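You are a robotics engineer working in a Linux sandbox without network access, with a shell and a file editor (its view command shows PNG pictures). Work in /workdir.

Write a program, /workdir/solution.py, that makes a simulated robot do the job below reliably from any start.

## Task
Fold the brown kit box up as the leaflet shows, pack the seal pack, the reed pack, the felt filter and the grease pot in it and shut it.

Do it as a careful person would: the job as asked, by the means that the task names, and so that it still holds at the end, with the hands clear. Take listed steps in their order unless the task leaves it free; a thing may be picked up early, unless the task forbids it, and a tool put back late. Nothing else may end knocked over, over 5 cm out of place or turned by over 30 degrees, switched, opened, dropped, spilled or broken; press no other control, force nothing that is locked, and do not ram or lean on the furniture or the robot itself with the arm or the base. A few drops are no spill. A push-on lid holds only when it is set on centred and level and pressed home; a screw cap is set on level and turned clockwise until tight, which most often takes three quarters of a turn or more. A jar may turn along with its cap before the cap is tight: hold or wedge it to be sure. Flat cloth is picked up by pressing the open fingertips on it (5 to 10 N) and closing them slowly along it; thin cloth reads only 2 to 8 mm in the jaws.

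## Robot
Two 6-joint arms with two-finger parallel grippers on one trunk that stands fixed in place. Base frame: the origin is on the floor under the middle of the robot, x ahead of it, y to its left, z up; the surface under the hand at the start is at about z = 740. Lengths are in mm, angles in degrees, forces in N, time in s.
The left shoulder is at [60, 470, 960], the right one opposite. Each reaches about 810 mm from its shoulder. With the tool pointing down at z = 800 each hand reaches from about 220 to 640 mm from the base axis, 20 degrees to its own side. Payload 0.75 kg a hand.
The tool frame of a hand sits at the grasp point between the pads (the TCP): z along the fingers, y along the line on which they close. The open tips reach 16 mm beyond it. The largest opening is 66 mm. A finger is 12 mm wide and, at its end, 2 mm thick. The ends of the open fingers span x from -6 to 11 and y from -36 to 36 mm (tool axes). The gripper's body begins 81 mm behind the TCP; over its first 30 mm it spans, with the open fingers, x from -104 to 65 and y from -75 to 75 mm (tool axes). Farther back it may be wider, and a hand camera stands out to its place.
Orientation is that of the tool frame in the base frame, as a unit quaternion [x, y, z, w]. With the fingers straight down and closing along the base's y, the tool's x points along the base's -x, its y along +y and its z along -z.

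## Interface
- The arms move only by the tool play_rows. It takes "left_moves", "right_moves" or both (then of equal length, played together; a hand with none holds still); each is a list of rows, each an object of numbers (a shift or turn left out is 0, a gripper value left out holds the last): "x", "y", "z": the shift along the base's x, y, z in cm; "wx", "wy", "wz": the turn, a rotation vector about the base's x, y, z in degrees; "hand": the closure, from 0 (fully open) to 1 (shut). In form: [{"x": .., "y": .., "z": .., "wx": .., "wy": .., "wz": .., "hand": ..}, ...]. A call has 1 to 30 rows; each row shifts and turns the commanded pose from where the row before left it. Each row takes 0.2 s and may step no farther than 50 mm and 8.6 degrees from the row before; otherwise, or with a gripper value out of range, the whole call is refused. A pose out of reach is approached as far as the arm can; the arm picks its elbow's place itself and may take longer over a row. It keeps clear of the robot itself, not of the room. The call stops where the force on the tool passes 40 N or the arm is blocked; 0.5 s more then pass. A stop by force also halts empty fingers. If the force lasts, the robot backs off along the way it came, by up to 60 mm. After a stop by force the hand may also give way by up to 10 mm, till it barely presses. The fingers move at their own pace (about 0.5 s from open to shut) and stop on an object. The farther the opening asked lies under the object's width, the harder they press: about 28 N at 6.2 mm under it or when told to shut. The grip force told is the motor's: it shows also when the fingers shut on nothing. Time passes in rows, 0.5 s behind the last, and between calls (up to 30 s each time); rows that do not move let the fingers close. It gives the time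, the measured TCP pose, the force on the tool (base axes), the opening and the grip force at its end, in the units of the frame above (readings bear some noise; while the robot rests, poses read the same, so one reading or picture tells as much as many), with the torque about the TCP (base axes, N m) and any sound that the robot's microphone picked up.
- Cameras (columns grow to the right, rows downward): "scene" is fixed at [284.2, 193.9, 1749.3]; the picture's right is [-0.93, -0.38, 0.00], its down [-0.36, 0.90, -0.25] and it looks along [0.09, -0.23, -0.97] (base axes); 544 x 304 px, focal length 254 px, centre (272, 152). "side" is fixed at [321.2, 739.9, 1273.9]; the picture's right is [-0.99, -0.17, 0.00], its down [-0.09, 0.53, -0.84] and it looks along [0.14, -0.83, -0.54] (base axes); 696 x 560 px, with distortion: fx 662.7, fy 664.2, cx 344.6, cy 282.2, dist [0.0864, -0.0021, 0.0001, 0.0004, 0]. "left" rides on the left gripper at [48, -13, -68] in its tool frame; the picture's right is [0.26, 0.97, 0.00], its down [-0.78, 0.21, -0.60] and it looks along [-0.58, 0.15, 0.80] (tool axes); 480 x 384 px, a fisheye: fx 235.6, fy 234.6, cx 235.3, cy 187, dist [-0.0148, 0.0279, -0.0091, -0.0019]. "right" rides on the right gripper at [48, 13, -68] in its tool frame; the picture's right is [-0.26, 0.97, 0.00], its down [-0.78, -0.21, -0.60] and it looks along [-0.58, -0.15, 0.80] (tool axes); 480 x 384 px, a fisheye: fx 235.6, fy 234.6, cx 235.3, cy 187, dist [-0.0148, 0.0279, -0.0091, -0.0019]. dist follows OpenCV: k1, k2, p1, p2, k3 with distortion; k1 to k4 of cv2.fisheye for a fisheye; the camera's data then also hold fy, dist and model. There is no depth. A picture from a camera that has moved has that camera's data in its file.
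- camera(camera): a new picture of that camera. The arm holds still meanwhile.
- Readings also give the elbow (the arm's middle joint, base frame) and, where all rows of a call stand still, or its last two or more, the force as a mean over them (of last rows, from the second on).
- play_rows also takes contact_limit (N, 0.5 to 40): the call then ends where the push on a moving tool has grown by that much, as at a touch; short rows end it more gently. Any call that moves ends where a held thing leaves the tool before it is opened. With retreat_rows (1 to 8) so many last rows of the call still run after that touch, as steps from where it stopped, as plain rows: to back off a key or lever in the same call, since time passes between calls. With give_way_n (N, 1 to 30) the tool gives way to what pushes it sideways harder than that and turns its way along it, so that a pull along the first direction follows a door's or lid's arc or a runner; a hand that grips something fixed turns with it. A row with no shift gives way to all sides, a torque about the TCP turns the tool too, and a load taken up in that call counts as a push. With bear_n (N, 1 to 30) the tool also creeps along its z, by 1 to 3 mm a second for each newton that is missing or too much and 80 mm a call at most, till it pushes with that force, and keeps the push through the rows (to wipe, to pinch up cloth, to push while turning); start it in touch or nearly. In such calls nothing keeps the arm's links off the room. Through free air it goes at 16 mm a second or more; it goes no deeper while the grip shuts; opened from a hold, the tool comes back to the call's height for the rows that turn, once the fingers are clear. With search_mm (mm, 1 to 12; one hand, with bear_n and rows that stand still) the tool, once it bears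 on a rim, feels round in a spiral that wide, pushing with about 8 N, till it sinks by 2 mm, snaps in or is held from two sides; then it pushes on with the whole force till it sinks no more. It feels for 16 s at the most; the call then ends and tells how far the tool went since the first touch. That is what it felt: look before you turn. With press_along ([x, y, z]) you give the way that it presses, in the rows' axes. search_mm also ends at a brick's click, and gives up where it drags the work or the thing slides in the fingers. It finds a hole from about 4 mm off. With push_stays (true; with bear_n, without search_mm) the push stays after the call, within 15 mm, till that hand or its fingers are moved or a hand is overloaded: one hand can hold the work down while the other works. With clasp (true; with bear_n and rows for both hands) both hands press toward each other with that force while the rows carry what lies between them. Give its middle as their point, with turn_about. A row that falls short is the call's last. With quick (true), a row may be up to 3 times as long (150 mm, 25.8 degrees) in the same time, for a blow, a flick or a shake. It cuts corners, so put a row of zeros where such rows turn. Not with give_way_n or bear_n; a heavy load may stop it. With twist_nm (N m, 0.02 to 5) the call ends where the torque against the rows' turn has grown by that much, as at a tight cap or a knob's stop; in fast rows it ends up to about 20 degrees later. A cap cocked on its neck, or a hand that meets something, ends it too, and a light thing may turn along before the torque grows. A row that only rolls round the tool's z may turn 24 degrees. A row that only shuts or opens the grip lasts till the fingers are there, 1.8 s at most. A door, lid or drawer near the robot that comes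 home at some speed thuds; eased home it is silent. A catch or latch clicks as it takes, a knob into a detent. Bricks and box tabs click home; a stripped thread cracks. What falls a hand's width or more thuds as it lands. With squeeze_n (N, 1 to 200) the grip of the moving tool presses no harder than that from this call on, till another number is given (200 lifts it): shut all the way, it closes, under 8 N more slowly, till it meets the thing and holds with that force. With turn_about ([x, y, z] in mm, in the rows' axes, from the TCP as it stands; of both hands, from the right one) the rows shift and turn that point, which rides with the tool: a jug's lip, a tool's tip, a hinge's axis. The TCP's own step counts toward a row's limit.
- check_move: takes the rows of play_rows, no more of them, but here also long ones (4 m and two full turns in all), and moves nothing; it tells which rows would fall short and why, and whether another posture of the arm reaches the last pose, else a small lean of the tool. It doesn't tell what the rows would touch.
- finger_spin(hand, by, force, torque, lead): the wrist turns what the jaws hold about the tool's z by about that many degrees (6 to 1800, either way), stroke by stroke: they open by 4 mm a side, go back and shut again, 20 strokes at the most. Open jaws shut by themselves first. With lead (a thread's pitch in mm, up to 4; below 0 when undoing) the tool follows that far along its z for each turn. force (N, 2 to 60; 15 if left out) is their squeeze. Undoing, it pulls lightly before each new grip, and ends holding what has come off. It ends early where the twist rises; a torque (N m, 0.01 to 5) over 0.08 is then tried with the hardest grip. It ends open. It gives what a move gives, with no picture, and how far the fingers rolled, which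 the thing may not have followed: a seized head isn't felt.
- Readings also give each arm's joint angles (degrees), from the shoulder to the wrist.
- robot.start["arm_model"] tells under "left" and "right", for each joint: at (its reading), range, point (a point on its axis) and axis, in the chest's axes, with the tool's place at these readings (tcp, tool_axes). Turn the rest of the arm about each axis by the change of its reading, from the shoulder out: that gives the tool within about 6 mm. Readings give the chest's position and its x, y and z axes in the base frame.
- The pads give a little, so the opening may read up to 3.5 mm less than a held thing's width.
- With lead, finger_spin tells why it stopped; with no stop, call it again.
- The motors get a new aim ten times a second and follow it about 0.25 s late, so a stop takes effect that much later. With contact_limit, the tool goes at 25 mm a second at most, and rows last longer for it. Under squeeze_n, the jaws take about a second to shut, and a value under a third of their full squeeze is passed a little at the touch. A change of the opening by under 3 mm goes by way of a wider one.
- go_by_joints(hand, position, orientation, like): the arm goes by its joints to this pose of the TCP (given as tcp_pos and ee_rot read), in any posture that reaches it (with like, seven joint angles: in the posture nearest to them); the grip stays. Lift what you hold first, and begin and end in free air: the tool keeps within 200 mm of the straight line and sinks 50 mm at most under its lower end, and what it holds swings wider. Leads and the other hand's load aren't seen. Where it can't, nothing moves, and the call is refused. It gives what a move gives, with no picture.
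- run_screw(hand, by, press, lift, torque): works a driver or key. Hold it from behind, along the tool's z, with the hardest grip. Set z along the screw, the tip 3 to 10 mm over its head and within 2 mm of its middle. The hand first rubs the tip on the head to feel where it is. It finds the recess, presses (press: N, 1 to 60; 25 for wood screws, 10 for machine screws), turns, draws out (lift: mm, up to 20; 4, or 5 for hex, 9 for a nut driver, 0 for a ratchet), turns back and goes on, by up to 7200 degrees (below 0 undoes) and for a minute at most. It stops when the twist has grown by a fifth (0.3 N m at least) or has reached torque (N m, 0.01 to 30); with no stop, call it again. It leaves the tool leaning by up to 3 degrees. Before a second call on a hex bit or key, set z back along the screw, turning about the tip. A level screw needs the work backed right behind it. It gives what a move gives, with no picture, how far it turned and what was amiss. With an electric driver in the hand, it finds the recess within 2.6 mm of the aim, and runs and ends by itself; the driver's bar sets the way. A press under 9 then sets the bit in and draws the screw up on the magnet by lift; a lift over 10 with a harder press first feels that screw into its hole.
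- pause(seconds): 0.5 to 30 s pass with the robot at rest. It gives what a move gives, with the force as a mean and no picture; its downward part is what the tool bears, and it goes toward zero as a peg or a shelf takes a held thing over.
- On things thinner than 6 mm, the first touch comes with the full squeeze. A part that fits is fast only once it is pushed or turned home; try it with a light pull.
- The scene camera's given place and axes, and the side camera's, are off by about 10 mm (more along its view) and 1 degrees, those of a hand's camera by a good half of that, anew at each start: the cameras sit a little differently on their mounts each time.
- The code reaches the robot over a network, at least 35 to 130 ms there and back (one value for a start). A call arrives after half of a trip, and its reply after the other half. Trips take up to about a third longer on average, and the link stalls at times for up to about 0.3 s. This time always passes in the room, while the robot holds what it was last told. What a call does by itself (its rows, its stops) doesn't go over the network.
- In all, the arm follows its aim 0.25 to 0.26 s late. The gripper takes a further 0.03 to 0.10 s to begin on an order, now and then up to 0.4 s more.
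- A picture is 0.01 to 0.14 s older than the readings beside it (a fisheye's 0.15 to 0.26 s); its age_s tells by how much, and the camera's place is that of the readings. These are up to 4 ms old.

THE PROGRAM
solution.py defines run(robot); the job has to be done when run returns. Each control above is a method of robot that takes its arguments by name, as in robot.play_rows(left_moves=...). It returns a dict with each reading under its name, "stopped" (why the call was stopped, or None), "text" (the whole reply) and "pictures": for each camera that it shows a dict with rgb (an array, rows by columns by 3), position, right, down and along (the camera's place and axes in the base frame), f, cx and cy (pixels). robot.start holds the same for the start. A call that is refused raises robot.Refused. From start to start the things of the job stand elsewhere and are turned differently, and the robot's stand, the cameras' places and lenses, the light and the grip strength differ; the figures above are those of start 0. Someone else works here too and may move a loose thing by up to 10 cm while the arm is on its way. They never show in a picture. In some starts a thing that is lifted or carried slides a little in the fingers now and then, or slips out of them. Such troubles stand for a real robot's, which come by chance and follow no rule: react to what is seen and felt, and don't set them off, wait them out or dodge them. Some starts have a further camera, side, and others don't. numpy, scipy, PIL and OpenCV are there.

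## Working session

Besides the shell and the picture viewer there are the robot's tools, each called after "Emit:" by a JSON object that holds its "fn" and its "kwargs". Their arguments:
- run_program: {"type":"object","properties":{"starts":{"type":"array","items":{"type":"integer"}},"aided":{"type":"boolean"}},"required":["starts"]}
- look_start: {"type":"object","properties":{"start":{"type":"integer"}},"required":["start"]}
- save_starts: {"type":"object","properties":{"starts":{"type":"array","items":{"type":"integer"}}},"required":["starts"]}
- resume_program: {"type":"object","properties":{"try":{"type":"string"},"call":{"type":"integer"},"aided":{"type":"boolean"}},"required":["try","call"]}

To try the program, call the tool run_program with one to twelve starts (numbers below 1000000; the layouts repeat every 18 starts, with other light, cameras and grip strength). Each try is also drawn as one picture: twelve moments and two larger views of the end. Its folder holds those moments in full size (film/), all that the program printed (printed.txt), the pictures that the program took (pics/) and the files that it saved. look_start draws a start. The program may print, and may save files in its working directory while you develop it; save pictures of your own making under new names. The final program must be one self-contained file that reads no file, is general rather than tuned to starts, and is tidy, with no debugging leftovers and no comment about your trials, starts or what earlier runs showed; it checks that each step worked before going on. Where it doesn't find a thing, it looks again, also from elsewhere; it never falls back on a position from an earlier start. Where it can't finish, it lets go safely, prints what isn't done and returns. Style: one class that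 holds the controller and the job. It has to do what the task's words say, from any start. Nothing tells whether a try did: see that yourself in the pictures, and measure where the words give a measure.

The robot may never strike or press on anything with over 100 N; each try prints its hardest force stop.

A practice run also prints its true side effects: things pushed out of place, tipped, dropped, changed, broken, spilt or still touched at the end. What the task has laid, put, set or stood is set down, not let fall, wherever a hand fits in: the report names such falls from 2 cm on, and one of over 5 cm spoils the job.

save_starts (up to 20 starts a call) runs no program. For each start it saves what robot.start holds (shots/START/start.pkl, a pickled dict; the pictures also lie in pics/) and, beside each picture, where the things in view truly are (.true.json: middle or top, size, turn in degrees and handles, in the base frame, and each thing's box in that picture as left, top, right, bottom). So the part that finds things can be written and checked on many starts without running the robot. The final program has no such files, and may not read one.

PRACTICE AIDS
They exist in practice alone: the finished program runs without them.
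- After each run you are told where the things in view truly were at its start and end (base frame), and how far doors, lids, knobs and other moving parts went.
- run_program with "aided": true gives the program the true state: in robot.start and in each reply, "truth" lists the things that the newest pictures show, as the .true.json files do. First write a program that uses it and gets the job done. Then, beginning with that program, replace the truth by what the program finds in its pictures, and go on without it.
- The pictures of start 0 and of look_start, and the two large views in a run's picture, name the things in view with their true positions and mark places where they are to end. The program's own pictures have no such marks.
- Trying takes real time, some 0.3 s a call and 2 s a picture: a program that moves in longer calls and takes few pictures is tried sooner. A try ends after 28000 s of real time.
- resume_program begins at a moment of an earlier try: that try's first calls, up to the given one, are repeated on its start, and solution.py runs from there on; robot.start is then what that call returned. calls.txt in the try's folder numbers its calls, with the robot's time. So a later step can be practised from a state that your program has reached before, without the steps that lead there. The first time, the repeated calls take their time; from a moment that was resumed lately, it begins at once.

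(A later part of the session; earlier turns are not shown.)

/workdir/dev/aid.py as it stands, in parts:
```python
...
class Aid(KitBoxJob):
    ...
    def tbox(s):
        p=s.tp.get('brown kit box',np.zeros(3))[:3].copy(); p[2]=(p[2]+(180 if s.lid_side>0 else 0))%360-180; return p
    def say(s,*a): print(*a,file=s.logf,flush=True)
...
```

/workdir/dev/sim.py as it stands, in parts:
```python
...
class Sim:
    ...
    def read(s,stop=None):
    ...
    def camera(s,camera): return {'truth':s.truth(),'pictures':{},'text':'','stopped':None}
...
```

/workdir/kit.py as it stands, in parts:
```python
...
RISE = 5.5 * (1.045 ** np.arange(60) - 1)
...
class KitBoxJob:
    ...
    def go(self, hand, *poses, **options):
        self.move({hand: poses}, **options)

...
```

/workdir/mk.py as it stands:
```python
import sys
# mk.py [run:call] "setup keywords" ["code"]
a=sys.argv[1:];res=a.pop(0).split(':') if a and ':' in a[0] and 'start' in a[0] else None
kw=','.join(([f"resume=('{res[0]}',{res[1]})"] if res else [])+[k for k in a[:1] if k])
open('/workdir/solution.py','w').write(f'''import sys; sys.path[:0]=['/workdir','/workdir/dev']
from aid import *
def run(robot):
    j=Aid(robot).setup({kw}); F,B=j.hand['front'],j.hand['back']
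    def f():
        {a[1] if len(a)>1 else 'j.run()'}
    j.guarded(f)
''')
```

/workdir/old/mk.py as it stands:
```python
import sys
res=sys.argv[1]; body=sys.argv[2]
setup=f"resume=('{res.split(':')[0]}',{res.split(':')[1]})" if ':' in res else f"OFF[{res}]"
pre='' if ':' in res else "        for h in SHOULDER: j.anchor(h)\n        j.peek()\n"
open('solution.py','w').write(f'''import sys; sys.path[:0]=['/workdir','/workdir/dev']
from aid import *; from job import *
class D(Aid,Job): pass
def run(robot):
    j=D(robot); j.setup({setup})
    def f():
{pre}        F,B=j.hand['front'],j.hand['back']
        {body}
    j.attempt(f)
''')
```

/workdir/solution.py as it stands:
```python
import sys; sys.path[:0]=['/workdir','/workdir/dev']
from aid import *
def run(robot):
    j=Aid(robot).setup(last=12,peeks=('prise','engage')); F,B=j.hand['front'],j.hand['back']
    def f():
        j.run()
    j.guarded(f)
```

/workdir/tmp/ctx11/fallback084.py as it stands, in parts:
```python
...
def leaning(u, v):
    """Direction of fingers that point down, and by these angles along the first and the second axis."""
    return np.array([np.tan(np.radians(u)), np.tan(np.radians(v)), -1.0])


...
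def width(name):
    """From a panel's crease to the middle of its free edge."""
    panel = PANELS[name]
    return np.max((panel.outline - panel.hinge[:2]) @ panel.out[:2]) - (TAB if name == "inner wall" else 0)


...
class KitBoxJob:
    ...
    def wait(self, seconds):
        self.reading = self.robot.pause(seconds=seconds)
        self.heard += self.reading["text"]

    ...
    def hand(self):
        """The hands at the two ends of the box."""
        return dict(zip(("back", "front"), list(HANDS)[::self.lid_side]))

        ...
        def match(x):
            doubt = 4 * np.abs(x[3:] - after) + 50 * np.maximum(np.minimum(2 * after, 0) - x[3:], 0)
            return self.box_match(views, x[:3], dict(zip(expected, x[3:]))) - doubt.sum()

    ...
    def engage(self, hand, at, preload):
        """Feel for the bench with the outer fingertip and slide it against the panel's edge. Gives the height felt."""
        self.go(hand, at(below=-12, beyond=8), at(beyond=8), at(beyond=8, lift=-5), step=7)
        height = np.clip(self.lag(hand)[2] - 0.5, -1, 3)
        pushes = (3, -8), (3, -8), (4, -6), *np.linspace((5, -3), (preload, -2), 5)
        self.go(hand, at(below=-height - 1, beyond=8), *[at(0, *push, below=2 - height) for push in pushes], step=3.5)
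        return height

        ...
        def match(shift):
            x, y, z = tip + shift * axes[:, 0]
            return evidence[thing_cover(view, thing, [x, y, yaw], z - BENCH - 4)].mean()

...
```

Emit:
{"fn": "run_program", "kwargs": {"starts": [104,100,108], "aided": true}}

```text
start 104: the program ran to its end; ended at 1617 s after 818 calls; force stops 0; side effects: none; picture: runs/085_start104/film.png
truly, at the start (base frame, mm): brown kit box middle [461.0, -44.0, 741.0], turned 0.0 degrees; seal pack middle [652.0, 192.0, 750.0], turned 137.0 degrees; brown kit box inside top [461.0, -42.0, 743.0], turned 0.0 degrees; reed pack middle [373.0, 323.0, 749.0], turned -170.0 degrees; felt filter middle [489.0, -421.0, 750.0], turned -141.0 degrees; grease pot middle [291.0, -277.0, 750.0], turned -31.0 degrees; brown kit box left front ear middle [343.0, -152.0, 741.0], turned to -0.0 degrees (shut 90.0, open 0.0); brown kit box inner wall middle [462.0, -211.0, 741.0], turned to -0.0 degrees (shut 90.0, open 0.0); brown kit box wall top middle [461.0, -182.0, 741.0], turned to -0.0 degrees (shut 90.0, open 0.0); brown kit box front wall middle [461.0, -152.0, 741.0], turned to -0.0 degrees (shut 90.0, open 0.0); brown kit box left side middle [343.0, -44.0, 741.0], turned to 0.0 degrees (shut 90.0, open 0.0); brown kit box left lid wing middle [353.0, 171.0, 741.0], turned to 0.0 degrees (shut 90.0, open 0.0); brown kit box left back ear middle [343.0, 63.0, 741.0], turned to 0.0 degrees (shut 90.0, open 0.0); brown kit box right front ear middle [579.0, -151.0, 741.0], turned to -0.0 degrees (shut 90.0, open 0.0); brown kit box lid middle [461.0, 167.0, 741.0], turned to 0.0 degrees (shut 90.0, open 0.0); brown kit box back wall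 middle [461.0, 64.0, 741.0], turned to -0.0 degrees (shut 90.0, open 0.0)
truly, at the end (base frame, mm): brown kit box middle [423.0, -57.0, 742.0], turned 1.0 degrees; seal pack middle [580.0, 353.0, 750.0], turned 137.0 degrees; brown kit box inside top [423.0, -55.0, 743.0], turned 1.0 degrees; reed pack middle [324.0, 369.0, 749.0], turned -170.0 degrees; felt filter middle [489.0, -421.0, 750.0], turned -141.0 degrees; grease pot middle [326.0, -337.0, 750.0], turned -30.0 degrees; brown kit box lid flap middle [420.0, 253.0, 742.0], turned to 2.3 degrees (shut 90.0, open 0.0); brown kit box left lid wing middle [336.0, 157.0, 762.0], turned to 94.9 degrees (shut 90.0, open 0.0); brown kit box wall top middle [424.0, -136.0, 794.0], turned to 91.2 degrees (shut 90.0, open 0.0); brown kit box left front ear middle [362.0, -136.0, 768.0], turned to 89.6 degrees (shut 90.0, open 0.0); brown kit box front wall middle [424.0, -139.0, 768.0], turned to 89.5 degrees (shut 90.0, open 0.0); brown kit box lid middle [421.0, 154.0, 741.0], turned to 0.0 degrees (shut 90.0, open 0.0); brown kit box inner wall middle [424.0, -132.0, 768.0], turned to 88.1 degrees (shut 90.0, open 0.0); brown kit box right lid wing middle [506.0, 158.0, 762.0], turned to 97.5 degrees (shut 90.0, open 0.0); brown kit box right front ear middle [486.0, -135.0, 767.0], turned to 89.6 degrees (shut 90.0, open 0.0)
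truly, parts that move: brown kit box left front ear turns from 90 (shut) to 0 (open) degrees: -0 at the start, -52.1 to 142.8 on the way, 89.6 at the end; brown kit box inner wall turns from 90 (shut) to 0 (open) degrees: -0 at the start, -0 to 109.3 on the way, 88.1 at the end; brown kit box wall top turns from 90 (shut) to 0 (open) degrees: -0 at the start, -0 to 98.4 on the way, 91.2 at the end; brown kit box front wall turns from 90 (shut) to 0 (open) degrees: -0 at the start, -0.2 to 90.7 on the way, 89.5 at the end; brown kit box left side turns from 90 (shut) to 0 (open) degrees: 0 at the start, 0 to 152.9 on the way, 91 at the end; brown kit box left lid wing turns from 90 (shut) to 0 (open) degrees: 0 at the start, 0 to 159.1 on the way, 94.9 at the end; brown kit box left back ear turns from 90 (shut) to 0 (open) degrees: 0 at the start, -52 to 146.1 on the way, 86.6 at the end; brown kit box right front ear turns from 90 (shut) to 0 (open) degrees: -0 at the start, -62.8 to 143.2 on the way, 89.6 at the end

start 100: the program ran to its end; ended at 1080 s after 480 calls; force stops 2, the hardest at 40 N; side effects: none; picture: runs/085_start100/film.png
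truly, at the start (base frame, mm): brown kit box middle [428.0, -29.0, 741.0], turned 24.0 degrees; seal pack middle [417.0, 460.0, 750.0], turned 147.0 degrees; brown kit box inside top [428.0, -28.0, 743.0], turned 24.0 degrees; reed pack middle [291.0, 384.0, 749.0], turned -127.0 degrees; felt filter middle [620.0, -365.0, 750.0], turned -68.0 degrees; grease pot middle [550.0, -355.0, 750.0], turned -17.0 degrees; brown kit box left front ear middle [365.0, -176.0, 741.0], turned to -0.0 degrees (shut 90.0, open 0.0); brown kit box front wall middle [473.0, -128.0, 741.0], turned to -0.0 degrees (shut 90.0, open 0.0); brown kit box wall top middle [485.0, -155.0, 741.0], turned to -0.0 degrees (shut 90.0, open 0.0); brown kit box lid middle [342.0, 164.0, 741.0], turned to 0.0 degrees (shut 90.0, open 0.0); brown kit box left side middle [321.0, -78.0, 741.0], turned to 0.0 degrees (shut 90.0, open 0.0); brown kit box inner wall middle [497.0, -182.0, 741.0], turned to -0.0 degrees (shut 90.0, open 0.0); brown kit box right lid wing middle [439.0, 211.0, 741.0], turned to 0.0 degrees (shut 90.0, open 0.0); brown kit box lid flap middle [302.0, 253.0, 741.0], turned to 0.0 degrees (shut 90.0, open 0.0); brown kit box back wall middle [384.0, 70.0, 741.0], turned to -0.0 degrees (shut 90.0, open 0.0); brown kit box right back ear middle [492.0, 117.0, 741.0], turned to 0.0 degrees (shut 90.0, open 0.0)
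truly, at the end (base frame, mm): brown kit box middle [437.0, -62.0, 742.0], turned 1.0 degrees; seal pack middle [417.0, 460.0, 750.0], turned 147.0 degrees; brown kit box inside top [437.0, -60.0, 743.0], turned 1.0 degrees; reed pack middle [291.0, 384.0, 749.0], turned -127.0 degrees; felt filter middle [620.0, -365.0, 750.0], turned -68.0 degrees; grease pot middle [550.0, -355.0, 750.0], turned -17.0 degrees; brown kit box lid flap middle [431.0, 234.0, 762.0], turned to 68.0 degrees (shut 90.0, open 0.0); brown kit box wall top middle [438.0, -141.0, 795.0], turned to 89.9 degrees (shut 90.0, open 0.0); brown kit box left front ear middle [377.0, -142.0, 767.0], turned to 89.6 degrees (shut 90.0, open 0.0); brown kit box left lid wing middle [349.0, 151.0, 762.0], turned to 98.3 degrees (shut 90.0, open 0.0); brown kit box front wall middle [438.0, -144.0, 768.0], turned to 89.5 degrees (shut 90.0, open 0.0); brown kit box inner wall middle [438.0, -137.0, 768.0], turned to 89.3 degrees (shut 90.0, open 0.0); brown kit box lid middle [433.0, 149.0, 741.0], turned to 0.1 degrees (shut 90.0, open 0.0); brown kit box right front ear middle [500.0, -139.0, 767.0], turned to 89.6 degrees (shut 90.0, open 0.0); brown kit box right lid wing middle [516.0, 154.0, 762.0], turned to 99.7 degrees (shut 90.0, open 0.0)
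truly, parts that move: brown kit box left front ear turns from 90 (shut) to 0 (open) degrees: -0 at the start, -64 to 147 on the way, 89.6 at the end; brown kit box front wall turns from 90 (shut) to 0 (open) degrees: -0 at the start, -0.9 to 90.6 on the way, 89.5 at the end; brown kit box wall top turns from 90 (shut) to 0 (open) degrees: -0 at the start, -0 to 98.2 on the way, 89.9 at the end; brown kit box lid turns from 90 (shut) to 0 (open) degrees: 0 at the start, -0.3 to 0.2 on the way, 0.1 at the end; brown kit box left side turns from 90 (shut) to 0 (open) degrees: 0 at the start, 0 to 156.4 on the way, 91.3 at the end; brown kit box inner wall turns from 90 (shut) to 0 (open) degrees: -0 at the start, -0 to 110.3 on the way, 89.3 at the end; brown kit box right lid wing turns from 90 (shut) to 0 (open) degrees: 0 at the start, 0 to 166.5 on the way, 99.7 at the end; brown kit box lid flap turns from 90 (shut) to 0 (open) degrees: 0 at the start, 0 to 126.8 on the way, 68 at the end

start 108: the program ran to its end; ended at 960 s after 432 calls; force stops 0; side effects: none; picture: runs/085_start108/film.png
truly, at the start (base frame, mm): brown kit box middle [449.0, 33.0, 741.0], turned 168.0 degrees; seal pack middle [344.0, 286.0, 750.0], turned -65.0 degrees; brown kit box inside top [448.0, 31.0, 743.0], turned 168.0 degrees; reed pack middle [499.0, 286.0, 749.0], turned -170.0 degrees; felt filter middle [575.0, -433.0, 750.0], turned 25.0 degrees; grease pot middle [417.0, -387.0, 750.0], turned -102.0 degrees; brown kit box right lid wing middle [300.0, -156.0, 741.0], turned to 0.0 degrees (shut 90.0, open 0.0); brown kit box right front ear middle [355.0, 162.0, 741.0], turned to -0.0 degrees (shut 90.0, open 0.0); brown kit box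 lid middle [406.0, -174.0, 741.0], turned to 0.0 degrees (shut 90.0, open 0.0); brown kit box right side middle [333.0, 56.0, 741.0], turned to 0.0 degrees (shut 90.0, open 0.0); brown kit box right back ear middle [311.0, -49.0, 741.0], turned to 0.0 degrees (shut 90.0, open 0.0); brown kit box back wall middle [427.0, -74.0, 741.0], turned to -0.0 degrees (shut 90.0, open 0.0); brown kit box lid flap middle [386.0, -271.0, 741.0], turned to 0.0 degrees (shut 90.0, open 0.0); brown kit box front wall middle [470.0, 139.0, 741.0], turned to -0.0 degrees (shut 90.0, open 0.0); brown kit box wall top middle [476.0, 168.0, 741.0], turned to -0.0 degrees (shut 90.0, open 0.0); brown kit box inner wall middle [482.0, 197.0, 741.0], turned to -0.0 degrees (shut 90.0, open 0.0)
truly, at the end (base frame, mm): brown kit box middle [421.0, 58.0, 742.0], turned 179.0 degrees; seal pack middle [340.0, 339.0, 750.0], turned -65.0 degrees; brown kit box inside top [421.0, 57.0, 743.0], turned 179.0 degrees; reed pack middle [522.0, 340.0, 749.0], turned -170.0 degrees; felt filter middle [575.0, -433.0, 750.0], turned 25.0 degrees; grease pot middle [357.0, -410.0, 750.0], turned -102.0 degrees; brown kit box lid flap middle [418.0, -238.0, 762.0], turned to 67.2 degrees (shut 90.0, open 0.0); brown kit box right lid wing middle [334.0, -155.0, 762.0], turned to 96.9 degrees (shut 90.0, open 0.0); brown kit box wall top middle [422.0, 137.0, 795.0], turned to 89.2 degrees (shut 90.0, open 0.0); brown kit box right front ear middle [360.0, 137.0, 767.0], turned to 89.6 degrees (shut 90.0, open 0.0); brown kit box front wall middle [422.0, 140.0, 768.0], turned to 89.5 degrees (shut 90.0, open 0.0); brown kit box inner wall middle [422.0, 133.0, 768.0], turned to 90.0 degrees (shut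 90.0, open 0.0); brown kit box lid middle [419.0, -153.0, 741.0], turned to 0.0 degrees (shut 90.0, open 0.0); brown kit box left lid wing middle [502.0, -157.0, 762.0], turned to 99.7 degrees (shut 90.0, open 0.0); brown kit box left front ear middle [483.0, 136.0, 767.0], turned to 89.6 degrees (shut 90.0, open 0.0)
truly, parts that move: brown kit box right lid wing turns from 90 (shut) to 0 (open) degrees: 0 at the start, 0 to 161.6 on the way, 96.9 at the end; brown kit box right front ear turns from 90 (shut) to 0 (open) degrees: -0 at the start, -53.8 to 149.6 on the way, 89.6 at the end; brown kit box lid turns from 90 (shut) to 0 (open) degrees: 0 at the start, -0.3 to 0.1 on the way, 0 at the end; brown kit box right side turns from 90 (shut) to 0 (open) degrees: 0 at the start, 0 to 153.3 on the way, 91.3 at the end; brown kit box right back ear turns from 90 (shut) to 0 (open) degrees: 0 at the start, -53.7 to 147.8 on the way, 88.1 at the end; brown kit box back wall turns from 90 (shut) to 0 (open) degrees: -0 at the start, -0.3 to 0.7 on the way, -0.1 at the end; brown kit box lid flap turns from 90 (shut) to 0 (open) degrees: 0 at the start, 0 to 125.8 on the way, 67.2 at the end; brown kit box front wall turns from 90 (shut) to 0 (open) degrees: -0 at the start, -0.6 to 90.7 on the way, 89.5 at the end
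```

```bash
cd /workdir && ./Q 085; for s in 104 100 108; do ./S 085 $s '^@(9|1[01]) ' | tr '\n' ';'; echo; done
```

```text
100: fold_wing:1037 fold_up:892 prise:881 engage:873 # 366;fold the near wing: row 6 (left hand) at 40 N ;fold_wing:1037 fold_up:893 engage:873 # 400;fold the near wing: row 11 (left hand) at 40 N ;DONE;
104: fold_flap:1047 check_fold:807 # 476;fold the flap: the flap stands at -0 degrees;fold_flap:1047 check_fold:807 # 532;fold the flap: the flap stands at -0 degrees;fold_flap:1047 check_fold:807 # 588;fold the flap: the flap stands at -0 degrees;fold_flap:1047 check_fold:807 # 644;fold the flap: the flap stands at -0 degrees;fold_flap:1047 check_fold:807 # 700;fold the flap: the flap stands at -0 degrees;fold_flap:1047 check_fold:807 # 756;fold the flap: the flap stands at -0 degrees;fold_flap:1047 check_fold:807 # 812;fold the flap: the flap stands at 2 degrees;Not done: fold the flap;
108: DONE;
@9 #359 788s fold the far wing;@10 #392 868s fold the near wing;@11 #425 948s fold the flap;@11 #481 1043s fold the flap;@11 #537 1137s fold the flap;@11 #593 1233s fold the flap;@11 #649 1327s fold the flap;@11 #705 1422s fold the flap;@11 #761 1517s fold the flap;
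@9 #321 754s fold the far wing;@10 #354 833s fold the near wing;@10 #379 874s fold the near wing;@10 #413 931s fold the near wing;@11 #446 1012s fold the flap;
@9 #332 735s fold the far wing;@10 #365 813s fold the near wing;@11 #398 893s fold the flap;
```

```bash
cd /workdir && ./T 085 104 420 480 | cut -c1-110; echo; ./T 085 100 354 402 | cut -c1-130
```

```text
#421 look_at_box:768 B [-42 228 223] e [0 1.9 2.5] f [-10 8 -4] g0.0
#421 look_at_box:768 F [-48 -142 221] e [0.1 2.5 1.2] f [9 8 -0] g0.0
@ box [429 -61 1] [5.2 0.3 -0.4] near wing 97/95
@11 #425 948s fold the flap
#426 travel:632 B [-1 331 92] e [-1.3 0.7 2 ] f [3 -1 4] g66.0
#428 travel:632 F [5 193 90] e [-0.1 0.6 0.2] f [-10 -15 2] g0.0
#429 travel:634 F [5 193 74] e [-0.4 0.8 -1.3] f [-1 -3 3] g0.0
#431 hold:815 F [4 194 6] e [-0.5 1.9 0.5] f [0 -4 18] g0.0
#432 travel:632 B [0 310 92] e [0.2 1.6 1.9] f [-9 5 1] g66.0
#433 travel:634 B [0 308 32] e [0.4 -0.6 0.9] f [1 -1 4] g66.0
#434 engage:870 B [-2 310 6] e [-2.2 1.2 -0.2] f [4 -1 4] g66.0
 >> [424 -61 1]
#436 engage:873 B [0 299 5] e [0.2 0.9 2 ] f [-11 20 6] g66.0
 >> [424 -61 1]
#439 prise:882 B [-4 278 31] e [-3.9 -15.7 4.1] f [-0 0 -6] g66.0
 >> [424 -61 1]
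#441 prise:884 B [-1 311 30] e [-0.6 0.6 1.3] f [10 -6 -5] g66.0
 >> [424 -61 1]
#443 engage:870 B [1 310 8] e [0.9 1.7 1.4] f [2 -1 3] g66.0
 >> [424 -61 1]
#445 engage:873 B [-2 300 5] e [-2.1 2.5 -0.5] f [-6 19 6] g66.0
 >> [424 -61 1]
#448 prise:882 B [-5 276 33] e [-4.7 -16.3 4.4] f [-1 2 -7] g66.0
 >> [424 -61 1]
#450 prise:884 B [-1 309 30] e [-1.5 -1 1 ] f [11 -7 -4] g66.0
 >> [424 -61 1]
#452 engage:870 B [0 309 7] e [0.1 1 0.8] f [1 0 3] g66.0
 >> [424 -61 1]
#454 engage:873 B [-2 300 5] e [-1.8 3.4 0.2] f [-14 23 9] g66.0
 >> [424 -61 1]
#457 prise:882 B [-4 274 34] e [-4.2 -17.6 5.8] f [2 -2 -6] g66.0
 >> [424 -61 1]
#459 prise:884 B [-1 311 31] e [-1.4 0.2 2 ] f [9 -6 -6] g66.0
 >> [424 -61 1]
#461 engage:870 B [-2 311 7] e [-2.1 2.8 1.3] f [-2 2 4] g66.0
 >> [424 -61 1]
#463 engage:873 B [-3 300 5] e [-3 -0.7 0.2] f [-9 15 4] g66.0
 >> [424 -61 1]
#465 fold_up:896 B [-3 235 44] e [-3 -3.5 1.7] f [-8 6 3] g66.0
#467 fold_up:900 B [-2 290 88] e [-1.8 0.7 -0.2] f [-1 1 -6] g66.0
#468 rise:625 F [4 196 94] e [-1.2 3.8 4.2] f [-1 -2 -5] g0.0
#469 rise:625 F [4 196 99] e [-1.4 3.6 2.8] f [-2 -3 -6] g0.0
#470 rise:625 B [0 290 97] e [0.1 1.4 1.2] f [-1 0 -6] g66.0
#472 look_at_box:768 B [-44 228 222] e [-0.5 2.1 2.2] f [-1 1 -6] g0.0
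#472 look_at_box:768 F [-47 -144 221] e [-0.1 1 0.7] f [9 7 -0] g0.0
@ box [429 -61 0] [5.3 0.1 -0.5] flap -0/0
@ at fold_flap:1047 check_fold:807 # 476
@ PRINT Trying to fold the flap: the flap stands at -0 degrees
#477 look_at_box:768 B [-44 226 225] e [-0.6 0.7 5.1] f [-0 1 -4] g0.0
#477 look_at_box:768 F [-47 -144 221] e [-0.8 0.3 1.2] f [5 6 -0] g0.0
@ box [429 -61 1] [5.4 -0.3 -0.5] flap -0/0

@10 #354 833s fold the near wing
#355 travel:632 B [-99 299 89] e [0.6 -1.2 -0.9] f [5 -3 0] g65.5
#357 travel:632 F [18 175 92] e [-1.5 0.9 1.6] f [-11 -14 1] g0.0
#358 travel:634 F [19 175 76] e [-1.2 0.9 1.4] f [2 3 2] g0.0
#360 hold:815 F [19 176 5] e [-1.4 1.8 -0 ] f [6 1 20] g0.0
#361 travel:632 B [-107 226 87] e [0.7 -1.1 -2.8] f [-5 6 2] g65.5
#362 travel:634 B [-107 226 29] e [0.6 -1 -1 ] f [3 -2 3] g65.5
#363 engage:870 B [-108 227 6] e [-0.8 -0.2 1 ] f [-1 3 22] g65.9
 >> [440 -58 2]
 range left [-49 26 118.2 -3.2 20.7 -138.4] [-47.8 27.2 119.7 -2.5 21.1 -136.7]
#365 engage:873 B [-108 227 5] e [0 0 0] f [-2 3 8] g65.9
 ** ['FORCE left row 6
 >> [440 -58 2]
@ at fold_wing:1037 fold_up:892 prise:881 engage:873 go:588 move:585 play:570 # 366
@ PRINT Trying to fold the near wing: a move was stopped: FORCE left row 6
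#367 let_go:496 B [-111 232 32] e [0 0.2 -2.4] f [5 -6 -6] g65.5
#368 let_go:496 F [10 159 25] e [-2 -0 -5.5] f [11 13 -5] g0.0
#369 rise:625 B [-110 234 88] e [0.7 1.8 -2 ] f [-0 2 -7] g65.5
#371 rise:625 F [12 158 87] e [-0.4 -0.4 -3.1] f [-1 -1 -5] g0.0
#373 rise:625 F [13 160 99] e [0.4 1.7 2.9] f [-1 -0 -5] g0.0
#374 rise:625 B [-109 231 96] e [1.5 -0.6 0.1] f [-1 1 -6] g65.5
#375 look_at_box:768 B [-41 224 220] e [0.2 -1.4 -0.2] f [-9 8 -3] g0.0
#375 look_at_box:768 F [-47 -144 221] e [1.1 0.1 1 ] f [9 7 0] g0.0
@ box [431 -66 1] [-8.6 -6.6 -1 ] near wing 9/0
@10 #379 874s fold the near wing
#380 travel:632 B [-100 299 90] e [0.5 -1.2 0.5] f [5 -3 0] g65.9
#382 travel:632 F [20 174 90] e [0.2 0 0.4] f [-10 -14 1] g0.0
#383 travel:634 F [21 174 75] e [0.8 0.1 0.5] f [3 2 3] g0.0
#385 hold:815 F [21 176 5] e [0.8 1.7 0 ] f [17 14 18] g0.0
#386 travel:632 B [-106 226 90] e [1.5 -0.5 -0 ] f [-6 7 1] g65.9
#387 travel:634 B [-106 226 30] e [0.7 -1 0.1] f [3 -2 4] g65.9
#388 engage:870 B [-108 225 6] e [-1.2 -1.6 0.7] f [2 -2 14] g65.9
 >> [439 -59 2]
#390 engage:873 B [-99 225 6] e [-1.3 -2.2 2.3] f [-21 9 19] g66.2
 >> [439 -59 2]
#393 prise:882 B [-93 225 26] e [-0.4 -2 -0.9] f [-19 2 -4] g66.2
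 >> [439 -60 1] near wing 28,
#395 prise:884 B [-108 226 27] e [0.8 -0.9 -0.3] f [7 -7 -5] g65.9
 >> [439 -60 1] near wing 8,
#397 engage:870 B [-108 227 5] e [-0.8 -0.4 0.1] f [-6 7 13] g65.9
 >> [439 -60 1]
 range left [-49.2 26.2 118.4 -3 20.6 -138.8] [-48.2 27.2 119.6 -2.4 20.8 -137.3]
#399 engage:873 B [-104 225 5] e [0 0 0] f [2 -1 4] g65.9
 ** ['FORCE left row 11
 >> [439 -60 1]
@ at fold_wing:1037 fold_up:893 engage:873 go:588 move:585 play:570 # 400
@ PRINT Trying to fold the near wing: a move was stopped: FORCE left row 11
#401 let_go:496 B [-110 232 32] e [-2.8 0.9 -2.2] f [5 -6 -6] g65.9
#402 let_go:496 F [13 158 27] e [-1.4 -0.1 -4.9] f [11 13 -5] g0.0
```

```bash
cd /workdir && cat > dev/x6.py <<'E'
from aid import *
def ang(j,name):
    j.robot.camera(camera='scene'); return j.true[name][0]
def feel(j):
    B=j.hand['back'];at = partial(j.at_edge, "flap", 0, [leaning(0, -9), leaning(0, -20)], -U)
    j.go(B,at(below=-12,beyond=8),at(below=-3,beyond=8),step=7)
    for b in (-1,1,3,5,7,9,11): j.go(B,at(below=b,beyond=8))
    j.go(B,at(below=-12,beyond=8))
    at=partial(at,beyond=-2)
    h=j.engage(B,at,16)
    A=[a for a in np.degrees(RISE / width('flap')) if a < 30]
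    for i in range(0,len(A),4):
        j.go(B,*[at(a,16,min(5,a/2),-h) for a in A[i:i+4]],step=9); j.say('  A',round(A[i:i+4][-1],1),ang(j,'flap'))
E
python3 mk.py 085_start104:433 "" "import x6; x6.feel(j)"
```

```text
(no output)
```

Emit:
{"fn": "resume_program", "kwargs": {"try": "085_start104", "call": 433, "aided": true}}

```text
start 104: the program ran to its end; ended at 995 s after 31 calls; force stops 0; side effects: kit box lid is still touched; picture: runs/086_start104/film.png
truly, at the start (base frame, mm): brown kit box middle [461.0, -44.0, 741.0], turned 0.0 degrees; seal pack middle [652.0, 192.0, 750.0], turned 137.0 degrees; brown kit box inside top [461.0, -42.0, 743.0], turned 0.0 degrees; reed pack middle [373.0, 323.0, 749.0], turned -170.0 degrees; felt filter middle [489.0, -421.0, 750.0], turned -141.0 degrees; grease pot middle [291.0, -277.0, 750.0], turned -31.0 degrees; brown kit box left front ear middle [343.0, -152.0, 741.0], turned to -0.0 degrees (shut 90.0, open 0.0); brown kit box inner wall middle [462.0, -211.0, 741.0], turned to -0.0 degrees (shut 90.0, open 0.0); brown kit box wall top middle [461.0, -182.0, 741.0], turned to -0.0 degrees (shut 90.0, open 0.0); brown kit box front wall middle [461.0, -152.0, 741.0], turned to -0.0 degrees (shut 90.0, open 0.0); brown kit box left side middle [343.0, -44.0, 741.0], turned to 0.0 degrees (shut 90.0, open 0.0); brown kit box left lid wing middle [353.0, 171.0, 741.0], turned to 0.0 degrees (shut 90.0, open 0.0); brown kit box left back ear middle [343.0, 63.0, 741.0], turned to 0.0 degrees (shut 90.0, open 0.0); brown kit box right front ear middle [579.0, -151.0, 741.0], turned to -0.0 degrees (shut 90.0, open 0.0); brown kit box lid middle [461.0, 167.0, 741.0],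 turned to 0.0 degrees (shut 90.0, open 0.0); brown kit box back wall middle [461.0, 64.0, 741.0], turned to -0.0 degrees (shut 90.0, open 0.0)
truly, at the end (base frame, mm): brown kit box middle [424.0, -61.0, 742.0], turned 1.0 degrees; seal pack middle [580.0, 353.0, 750.0], turned 137.0 degrees; brown kit box inside top [424.0, -59.0, 743.0], turned 1.0 degrees; reed pack middle [324.0, 369.0, 749.0], turned -170.0 degrees; felt filter middle [489.0, -421.0, 750.0], turned -141.0 degrees; grease pot middle [326.0, -337.0, 750.0], turned -30.0 degrees; brown kit box lid middle [422.0, 150.0, 741.0], turned to 0.1 degrees (shut 90.0, open 0.0); brown kit box lid flap middle [421.0, 249.0, 742.0], turned to 1.2 degrees (shut 90.0, open 0.0); brown kit box back wall middle [423.0, 47.0, 741.0], turned to -0.1 degrees (shut 90.0, open 0.0); brown kit box right lid wing middle [507.0, 154.0, 762.0], turned to 97.8 degrees (shut 90.0, open 0.0); brown kit box left lid wing middle [337.0, 153.0, 762.0], turned to 95.3 degrees (shut 90.0, open 0.0); brown kit box right back ear middle [485.0, 20.0, 767.0], turned to 84.9 degrees (shut 90.0, open 0.0); brown kit box left back ear middle [362.0, 18.0, 767.0], turned to 86.9 degrees (shut 90.0, open 0.0); brown kit box right side middle [515.0, -60.0, 768.0], turned to 91.3 degrees (shut 90.0, open 0.0); brown kit box left side middle [334.0, -62.0, 768.0], turned to 91.3 degrees (shut 90.0, open 0.0); brown kit box inner wall middle [425.0, -136.0, 768.0], turned to 87.8 degrees (shut 90.0, open 0.0)
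truly, parts that move: brown kit box left front ear turns from 90 (shut) to 0 (open) degrees: -0 at the start, -52.1 to 142.8 on the way, 89.6 at the end; brown kit box inner wall turns from 90 (shut) to 0 (open) degrees: -0 at the start, -0 to 109.3 on the way, 87.8 at the end; brown kit box wall top turns from 90 (shut) to 0 (open) degrees: -0 at the start, -0 to 98.4 on the way, 91.5 at the end; brown kit box front wall turns from 90 (shut) to 0 (open) degrees: -0 at the start, -0.2 to 90.7 on the way, 89.5 at the end; brown kit box left side turns from 90 (shut) to 0 (open) degrees: 0 at the start, 0 to 152.9 on the way, 91.3 at the end; brown kit box left lid wing turns from 90 (shut) to 0 (open) degrees: 0 at the start, 0 to 159.1 on the way, 95.3 at the end; brown kit box left back ear turns from 90 (shut) to 0 (open) degrees: 0 at the start, -52 to 146.1 on the way, 86.9 at the end; brown kit box right front ear turns from 90 (shut) to 0 (open) degrees: -0 at the start, -62.8 to 143.2 on the way, 89.6 at the end
```

```bash
cd /workdir && ./R . 130
```

```text
#434 - B [-1 308 10] e [-0.7 0 0.8] f [3 -1 3] g66.0
#435 - B [-1 308 9] e [-0.7 -0.1 1.4] f [2 -2 4] g66.0
#436 - B [-1 309 6] e [-1 0.1 0.9] f [3 -1 4] g66.0
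#437 - B [-1 309 5] e [-1.3 0.3 2.2] f [-1 1 9] g66.0
#438 - B [-1 309 5] e [-1 0.7 4.2] f [-2 1 14] g66.0
#439 - B [-1 309 5] e [-0.6 0.6 6.2] f [-3 2 18] g66.0
#440 - B [-1 309 5] e [-0.7 0.4 8.2] f [-5 3 22] g66.0
#441 - B [-0 309 5] e [-0.3 0.2 10.3] f [-7 4 24] g66.0
#442 - B [-1 310 17] e [-1.4 1.7 -0.7] f [5 -2 -6] g66.0
#443 engage:870 B [-1 310 6] e [-1.4 1.9 -0.2] f [0 1 3] g66.0
#444 engage:873 B [1 300 5] e [1 1.4 1.7] f [-12 21 8] g66.0
#445 - B [1 300 7] e [0.5 1.4 0.3] f [-0 15 -8] g66.0
 A 1.0 1.9
#447 - B [0 300 8] e [0.5 1.3 0.6] f [3 13 -7] g66.0
 A 2.5 3.9
#449 - B [1 299 10] e [0.7 1 1 ] f [0 16 -8] g66.0
 A 4.3 6.0
#451 - B [-0 299 11] e [-0.1 1.2 0.8] f [-1 16 -7] g66.0
 A 6.5 8.8
#453 - B [1 299 14] e [0.9 0.9 0.9] f [0 15 -8] g66.0
 A 9.1 11.4
#455 - B [1 298 16] e [0.8 0.6 1.4] f [2 14 -7] g66.0
 A 12.2 15.0
#457 - B [-4 281 26] e [-4 -15.8 7.7] f [-0 -0 -5] g66.0
 A 15.9 1.1
#459 - B [-4 279 28] e [-3.7 -17.1 6.4] f [-1 1 -6] g66.0
 A 20.3 1.1
#461 - B [-4 278 31] e [-4.2 -16.7 5.5] f [-0 1 -7] g66.0
 A 25.5 1.2
#463 - B [-4 277 32] e [-4.4 -17.1 4.4] f [-1 2 -6] g66.0
 A 28.5 1.2
@ end 464 995.4 1
```

```bash
cd /workdir && python3 - <<'E'
import glob,re,numpy as np,collections
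D=collections.defaultdict(list)
for f in sorted(glob.glob('runs/08[05]_*/log.txt')):
    L=[l for l in open(f).read().split('\n') if '>>' not in l and 'range' not in l];st=0
    for i,l in enumerate(L):
        m=re.match(r'@(\d+) #',l)
        if m: st=int(m[1])
        if 'engage:870' in l:
            g=lambda l:[np.array(x.split(),float) for x in re.findall(r'\[(.*?)\]',l)]
            p,e,F=g(l);p2,e2,F2=g(L[i+1])
            k=('far' if p[0]>0 else 'near')+l.split()[2] if st<4 else st
            D[k].append((e[2],F[2],99 if '**' in L[i+2] else np.linalg.norm(F2),F2[2]))
for k,v in D.items():
    v=np.array(v);print(k,len(v),'ez',np.percentile(v[:,0],[0,50,100]).round(1),'fz',np.percentile(v[:,1],[0,50,100]),'|F| end',np.percentile(v[:,2],[0,50,90,100]).round(),'fz end',np.percentile(v[:,3],[0,50,100]))
E
```

```text
farF 22 ez [-0.2  1.4  3.5] fz [ 3.  6. 10.] |F| end [ 7. 19. 23. 27.] fz end [-5. -1.  1.]
nearB 16 ez [0.2 1.8 3.4] fz [ 4.   8.5 16. ] |F| end [18. 25. 33. 36.] fz end [ 8. 11. 19.]
6 41 ez [-2.5 -0.4  1.5] fz [ 3. 10. 19.] |F| end [13. 24. 30. 37.] fz end [ 3. 10. 18.]
9 22 ez [-0.8  0.5  1.6] fz [ 3.  7. 12.] |F| end [ 7. 16. 26. 30.] fz end [-3. -2.  2.]
10 25 ez [-0.6  0.4  1.4] fz [ 3.  8. 22.] |F| end [15. 25. 33. 99.] fz end [ 4. 12. 19.]
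11 53 ez [-1.5  1.1  4. ] fz [ 2.  4. 12.] |F| end [ 4. 14. 28. 33.] fz end [ 1.  4. 15.]
nearF 11 ez [1.  2.2 3. ] fz [ 9. 12. 14.] |F| end [17. 33. 39. 39.] fz end [ 8. 16. 22.]
farB 4 ez [1.6 1.8 2. ] fz [7. 8. 9.] |F| end [14. 17. 21. 23.] fz end [-4. -3. -1.]
```

```bash
cd /workdir && cat >> dev/x6.py <<'E'
def pr(j,Ps,lean=-9,lift=5):
    B=j.hand['back'];at = partial(j.at_edge, "flap", 0, [leaning(0, lean), leaning(0, -20)], -U,beyond=-2)
    for P in Ps:
        h=j.engage(B,at,13)
        A=[a for a in np.degrees(RISE / width('flap')) if a < 30]
        for lo,hi in ((-1,8),(8,13),(13,18),(18,31)):
            j.go(B,*[at(a,np.interp(a,[0,6],[13,P]),min(lift,a/2),-h) for a in A if lo<a<=hi],step=9); j.say('  A',P,hi,ang(j,'flap'),j.tbox())
        j.go(B, at(30, P / 2), at(30), at(below=-23, beyond=10))
        a=ang(j,'flap');j.say('  rest',a)
        if a>4: break
E
python3 mk.py 085_start104:433 "" "import x6; x6.pr(j,(19,23,27))"
```

```text
(no output)
```

Emit:
{"fn": "resume_program", "kwargs": {"try": "085_start104", "call": 433, "aided": true}}

```text
start 104: the program ran to its end; ended at 1001 s after 24 calls; force stops 0; side effects: kit box lid is still touched; picture: runs/087_start104/film.png
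truly, at the start (base frame, mm): brown kit box middle [461.0, -44.0, 741.0], turned 0.0 degrees; seal pack middle [652.0, 192.0, 750.0], turned 137.0 degrees; brown kit box inside top [461.0, -42.0, 743.0], turned 0.0 degrees; reed pack middle [373.0, 323.0, 749.0], turned -170.0 degrees; felt filter middle [489.0, -421.0, 750.0], turned -141.0 degrees; grease pot middle [291.0, -277.0, 750.0], turned -31.0 degrees; brown kit box left front ear middle [343.0, -152.0, 741.0], turned to -0.0 degrees (shut 90.0, open 0.0); brown kit box inner wall middle [462.0, -211.0, 741.0], turned to -0.0 degrees (shut 90.0, open 0.0); brown kit box wall top middle [461.0, -182.0, 741.0], turned to -0.0 degrees (shut 90.0, open 0.0); brown kit box front wall middle [461.0, -152.0, 741.0], turned to -0.0 degrees (shut 90.0, open 0.0); brown kit box left side middle [343.0, -44.0, 741.0], turned to 0.0 degrees (shut 90.0, open 0.0); brown kit box left lid wing middle [353.0, 171.0, 741.0], turned to 0.0 degrees (shut 90.0, open 0.0); brown kit box left back ear middle [343.0, 63.0, 741.0], turned to 0.0 degrees (shut 90.0, open 0.0); brown kit box right front ear middle [579.0, -151.0, 741.0], turned to -0.0 degrees (shut 90.0, open 0.0); brown kit box lid middle [461.0, 167.0, 741.0], turned to 0.0 degrees (shut 90.0, open 0.0); brown kit box back wall middle [461.0, 64.0, 741.0], turned to -0.0 degrees (shut 90.0, open 0.0)
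truly, at the end (base frame, mm): brown kit box middle [424.0, -61.0, 742.0], turned 0.0 degrees; seal pack middle [580.0, 353.0, 750.0], turned 137.0 degrees; brown kit box inside top [424.0, -60.0, 743.0], turned 0.0 degrees; reed pack middle [324.0, 369.0, 749.0], turned -170.0 degrees; felt filter middle [489.0, -421.0, 750.0], turned -141.0 degrees; grease pot middle [326.0, -337.0, 750.0], turned -30.0 degrees; brown kit box lid middle [423.0, 150.0, 741.0], turned to 0.1 degrees (shut 90.0, open 0.0); brown kit box lid flap middle [422.0, 246.0, 752.0], turned to 27.6 degrees (shut 90.0, open 0.0); brown kit box back wall middle [423.0, 47.0, 741.0], turned to -0.1 degrees (shut 90.0, open 0.0); brown kit box right lid wing middle [507.0, 154.0, 762.0], turned to 97.8 degrees (shut 90.0, open 0.0); brown kit box left lid wing middle [338.0, 153.0, 762.0], turned to 95.3 degrees (shut 90.0, open 0.0); brown kit box right back ear middle [485.0, 20.0, 767.0], turned to 84.9 degrees (shut 90.0, open 0.0); brown kit box left back ear middle [362.0, 18.0, 767.0], turned to 86.9 degrees (shut 90.0, open 0.0); brown kit box right side middle [515.0, -61.0, 768.0], turned to 91.3 degrees (shut 90.0, open 0.0); brown kit box left side middle [333.0, -62.0, 768.0], turned to 91.3 degrees (shut 90.0, open 0.0); brown kit box inner wall middle [425.0, -136.0, 768.0], turned to 87.8 degrees (shut 90.0, open 0.0)
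truly, parts that move: brown kit box left front ear turns from 90 (shut) to 0 (open) degrees: -0 at the start, -0 to -0 on the way, -0 at the end; brown kit box inner wall turns from 90 (shut) to 0 (open) degrees: -0 at the start, -0 to 87.8 on the way, 87.8 at the end; brown kit box wall top turns from 90 (shut) to 0 (open) degrees: -0 at the start, -0 to -0 on the way, -0 at the end; brown kit box front wall turns from 90 (shut) to 0 (open) degrees: -0 at the start, -0 to -0 on the way, -0 at the end; brown kit box left side turns from 90 (shut) to 0 (open) degrees: 0 at the start, 0 to 91.3 on the way, 91.3 at the end; brown kit box left lid wing turns from 90 (shut) to 0 (open) degrees: 0 at the start, 0 to 95.3 on the way, 95.3 at the end; brown kit box left back ear turns from 90 (shut) to 0 (open) degrees: 0 at the start, 0 to 87 on the way, 86.9 at the end; brown kit box right front ear turns from 90 (shut) to 0 (open) degrees: -0 at the start, -0 to -0 on the way, -0 at the end
```

```bash
cd /workdir && ./R . 130
```

```text
#434 engage:870 B [-2 309 7] e [-1.5 0.9 0.6] f [3 -1 3] g66.0
#435 engage:873 B [-1 300 5] e [-1.2 1.5 0.5] f [-10 16 7] g66.0
#436 - B [-0 299 12] e [-0.4 0.8 -0.3] f [-1 18 -8] g66.0
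 A 19 8 9.6 [424 -61 1]
#438 - B [-1 299 15] e [-0.6 1.1 -0.8] f [1 16 -6] g66.0
 A 19 13 13.6 [424 -61 1]
#440 - B [-5 278 28] e [-4.6 -18.7 7.6] f [-0 0 -5] g66.0
 A 19 18 2.7 [424 -61 1]
#442 - B [-7 275 32] e [-6.7 -19.1 4 ] f [-2 2 -6] g66.0
 A 19 31 2.7 [424 -61 1]
#444 - B [-0 310 29] e [-0 -0.2 0.3] f [10 -6 -4] g66.0
 rest 2.7
#446 engage:870 B [0 310 8] e [0.5 1.8 2 ] f [1 0 3] g66.0
#447 engage:873 B [-3 299 5] e [-2.7 0.6 -0.3] f [-8 16 5] g66.0
#448 - B [-2 298 14] e [-2.1 0 0.1] f [-5 20 -6] g66.0
 A 23 8 13.2 [424 -61 0]
#450 - B [-2 297 18] e [-2 -0.6 0.4] f [-3 21 -5] g66.0
 A 23 13 18.5 [424 -61 0]
#452 - B [-2 295 24] e [-2.3 -1.6 2.2] f [-7 20 -2] g66.0
 A 23 18 26.5 [424 -61 0]
#454 - B [-6 276 34] e [-5.6 -17.6 4.3] f [-1 6 -7] g66.0
 A 23 31 60.4 [424 -61 0]
#456 - B [-0 311 29] e [-0.2 0.3 0.2] f [9 -5 -4] g66.0
 rest 27.6
@ end 457 1001.4 1
```

```bash
cd /workdir && cat >> dev/x6.py <<'E'
def pc(j,Ps,lean=-9,lift=5):
    B=j.hand['back'];at = partial(j.at_edge, "flap", 0, [leaning(0, lean), leaning(0, -20)], -U,beyond=-2)
    for P,upto,dwell in Ps:
        h=j.engage(B,at,13)
        A=[a for a in np.degrees(RISE / width('flap')) if a < upto]
        j.go(B,*[at(a,np.interp(a,[0,4],[13,P]),min(lift,a/2),-h) for a in A],step=9); j.say('  A',P,upto,ang(j,'flap'),j.tbox())
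        for k in range(dwell): j.wait(7); j.say('  w',ang(j,'flap'))
        j.go(B, at(upto, P / 2), at(upto), at(below=-23, beyond=10))
        a=ang(j,'flap');j.say('  rest',a)
        if a>4: break
E
python3 mk.py 085_start104:433 "" "import x6; x6.pc(j,((22,9,3),(16,30,0),(25,30,0)))"
```

```text
(no output)
```

Emit:
{"fn": "resume_program", "kwargs": {"try": "085_start104", "call": 433, "aided": true}}

```text
start 104: the program ran to its end; ended at 1003 s after 12 calls; force stops 0; side effects: kit box lid is still touched; picture: runs/088_start104/film.png
truly, at the start (base frame, mm): brown kit box middle [461.0, -44.0, 741.0], turned 0.0 degrees; seal pack middle [652.0, 192.0, 750.0], turned 137.0 degrees; brown kit box inside top [461.0, -42.0, 743.0], turned 0.0 degrees; reed pack middle [373.0, 323.0, 749.0], turned -170.0 degrees; felt filter middle [489.0, -421.0, 750.0], turned -141.0 degrees; grease pot middle [291.0, -277.0, 750.0], turned -31.0 degrees; brown kit box left front ear middle [343.0, -152.0, 741.0], turned to -0.0 degrees (shut 90.0, open 0.0); brown kit box inner wall middle [462.0, -211.0, 741.0], turned to -0.0 degrees (shut 90.0, open 0.0); brown kit box wall top middle [461.0, -182.0, 741.0], turned to -0.0 degrees (shut 90.0, open 0.0); brown kit box front wall middle [461.0, -152.0, 741.0], turned to -0.0 degrees (shut 90.0, open 0.0); brown kit box left side middle [343.0, -44.0, 741.0], turned to 0.0 degrees (shut 90.0, open 0.0); brown kit box left lid wing middle [353.0, 171.0, 741.0], turned to 0.0 degrees (shut 90.0, open 0.0); brown kit box left back ear middle [343.0, 63.0, 741.0], turned to 0.0 degrees (shut 90.0, open 0.0); brown kit box right front ear middle [579.0, -151.0, 741.0], turned to -0.0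 degrees (shut 90.0, open 0.0); brown kit box lid middle [461.0, 167.0, 741.0], turned to 0.0 degrees (shut 90.0, open 0.0); brown kit box back wall middle [461.0, 64.0, 741.0], turned to -0.0 degrees (shut 90.0, open 0.0)
truly, at the end (base frame, mm): brown kit box middle [424.0, -62.0, 742.0], turned 0.0 degrees; seal pack middle [580.0, 353.0, 750.0], turned 137.0 degrees; brown kit box inside top [424.0, -60.0, 743.0], turned 0.0 degrees; reed pack middle [324.0, 369.0, 749.0], turned -170.0 degrees; felt filter middle [489.0, -421.0, 750.0], turned -141.0 degrees; grease pot middle [326.0, -337.0, 750.0], turned -30.0 degrees; brown kit box lid middle [423.0, 149.0, 741.0], turned to 0.1 degrees (shut 90.0, open 0.0); brown kit box lid flap middle [423.0, 248.0, 744.0], turned to 6.2 degrees (shut 90.0, open 0.0); brown kit box back wall middle [424.0, 46.0, 741.0], turned to -0.1 degrees (shut 90.0, open 0.0); brown kit box right lid wing middle [507.0, 153.0, 762.0], turned to 97.8 degrees (shut 90.0, open 0.0); brown kit box left lid wing middle [338.0, 152.0, 762.0], turned to 95.3 degrees (shut 90.0, open 0.0); brown kit box right back ear middle [485.0, 19.0, 767.0], turned to 84.9 degrees (shut 90.0, open 0.0); brown kit box left back ear middle [362.0, 18.0, 767.0], turned to 86.9 degrees (shut 90.0, open 0.0); brown kit box right side middle [515.0, -62.0, 768.0], turned to 91.3 degrees (shut 90.0, open 0.0); brown kit box left side middle [333.0, -62.0, 768.0], turned to 91.3 degrees (shut 90.0, open 0.0); brown kit box inner wall middle [424.0, -137.0, 768.0], turned to 87.8 degrees (shut 90.0, open 0.0)
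truly, parts that move: brown kit box left front ear turns from 90 (shut) to 0 (open) degrees: -0 at the start, -0 to -0 on the way, -0 at the end; brown kit box inner wall turns from 90 (shut) to 0 (open) degrees: -0 at the start, -0 to 87.8 on the way, 87.8 at the end; brown kit box wall top turns from 90 (shut) to 0 (open) degrees: -0 at the start, -0 to -0 on the way, -0 at the end; brown kit box front wall turns from 90 (shut) to 0 (open) degrees: -0 at the start, -0 to -0 on the way, -0 at the end; brown kit box left side turns from 90 (shut) to 0 (open) degrees: 0 at the start, 0 to 91.3 on the way, 91.3 at the end; brown kit box left lid wing turns from 90 (shut) to 0 (open) degrees: 0 at the start, 0 to 95.3 on the way, 95.3 at the end; brown kit box left back ear turns from 90 (shut) to 0 (open) degrees: 0 at the start, 0 to 87 on the way, 86.9 at the end; brown kit box right front ear turns from 90 (shut) to 0 (open) degrees: -0 at the start, -0 to -0 on the way, -0 at the end
```

```bash
cd /workdir && ./R . 130; python3 mk.py 085_start104:433 "" "import x6; x6.pc(j,((25,30,0),(25,30,0),(28,30,0)))"
```

```text
#434 engage:870 B [-2 309 7] e [-1.5 0.9 0.6] f [3 -1 3] g66.0
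#435 engage:873 B [-1 300 5] e [-1.2 1.5 0.5] f [-10 16 7] g66.0
#436 - B [-1 299 14] e [-0.9 0.7 0.7] f [-3 21 -8] g66.0
 A 22 9 11.4 [424 -61 1]
 w 15.2
 w 17.7
 w 19.8
#444 - B [-1 311 29] e [-0.5 1.1 -0.3] f [8 -5 -6] g66.0
 rest 6.2
@ end 445 1002.9 1
```

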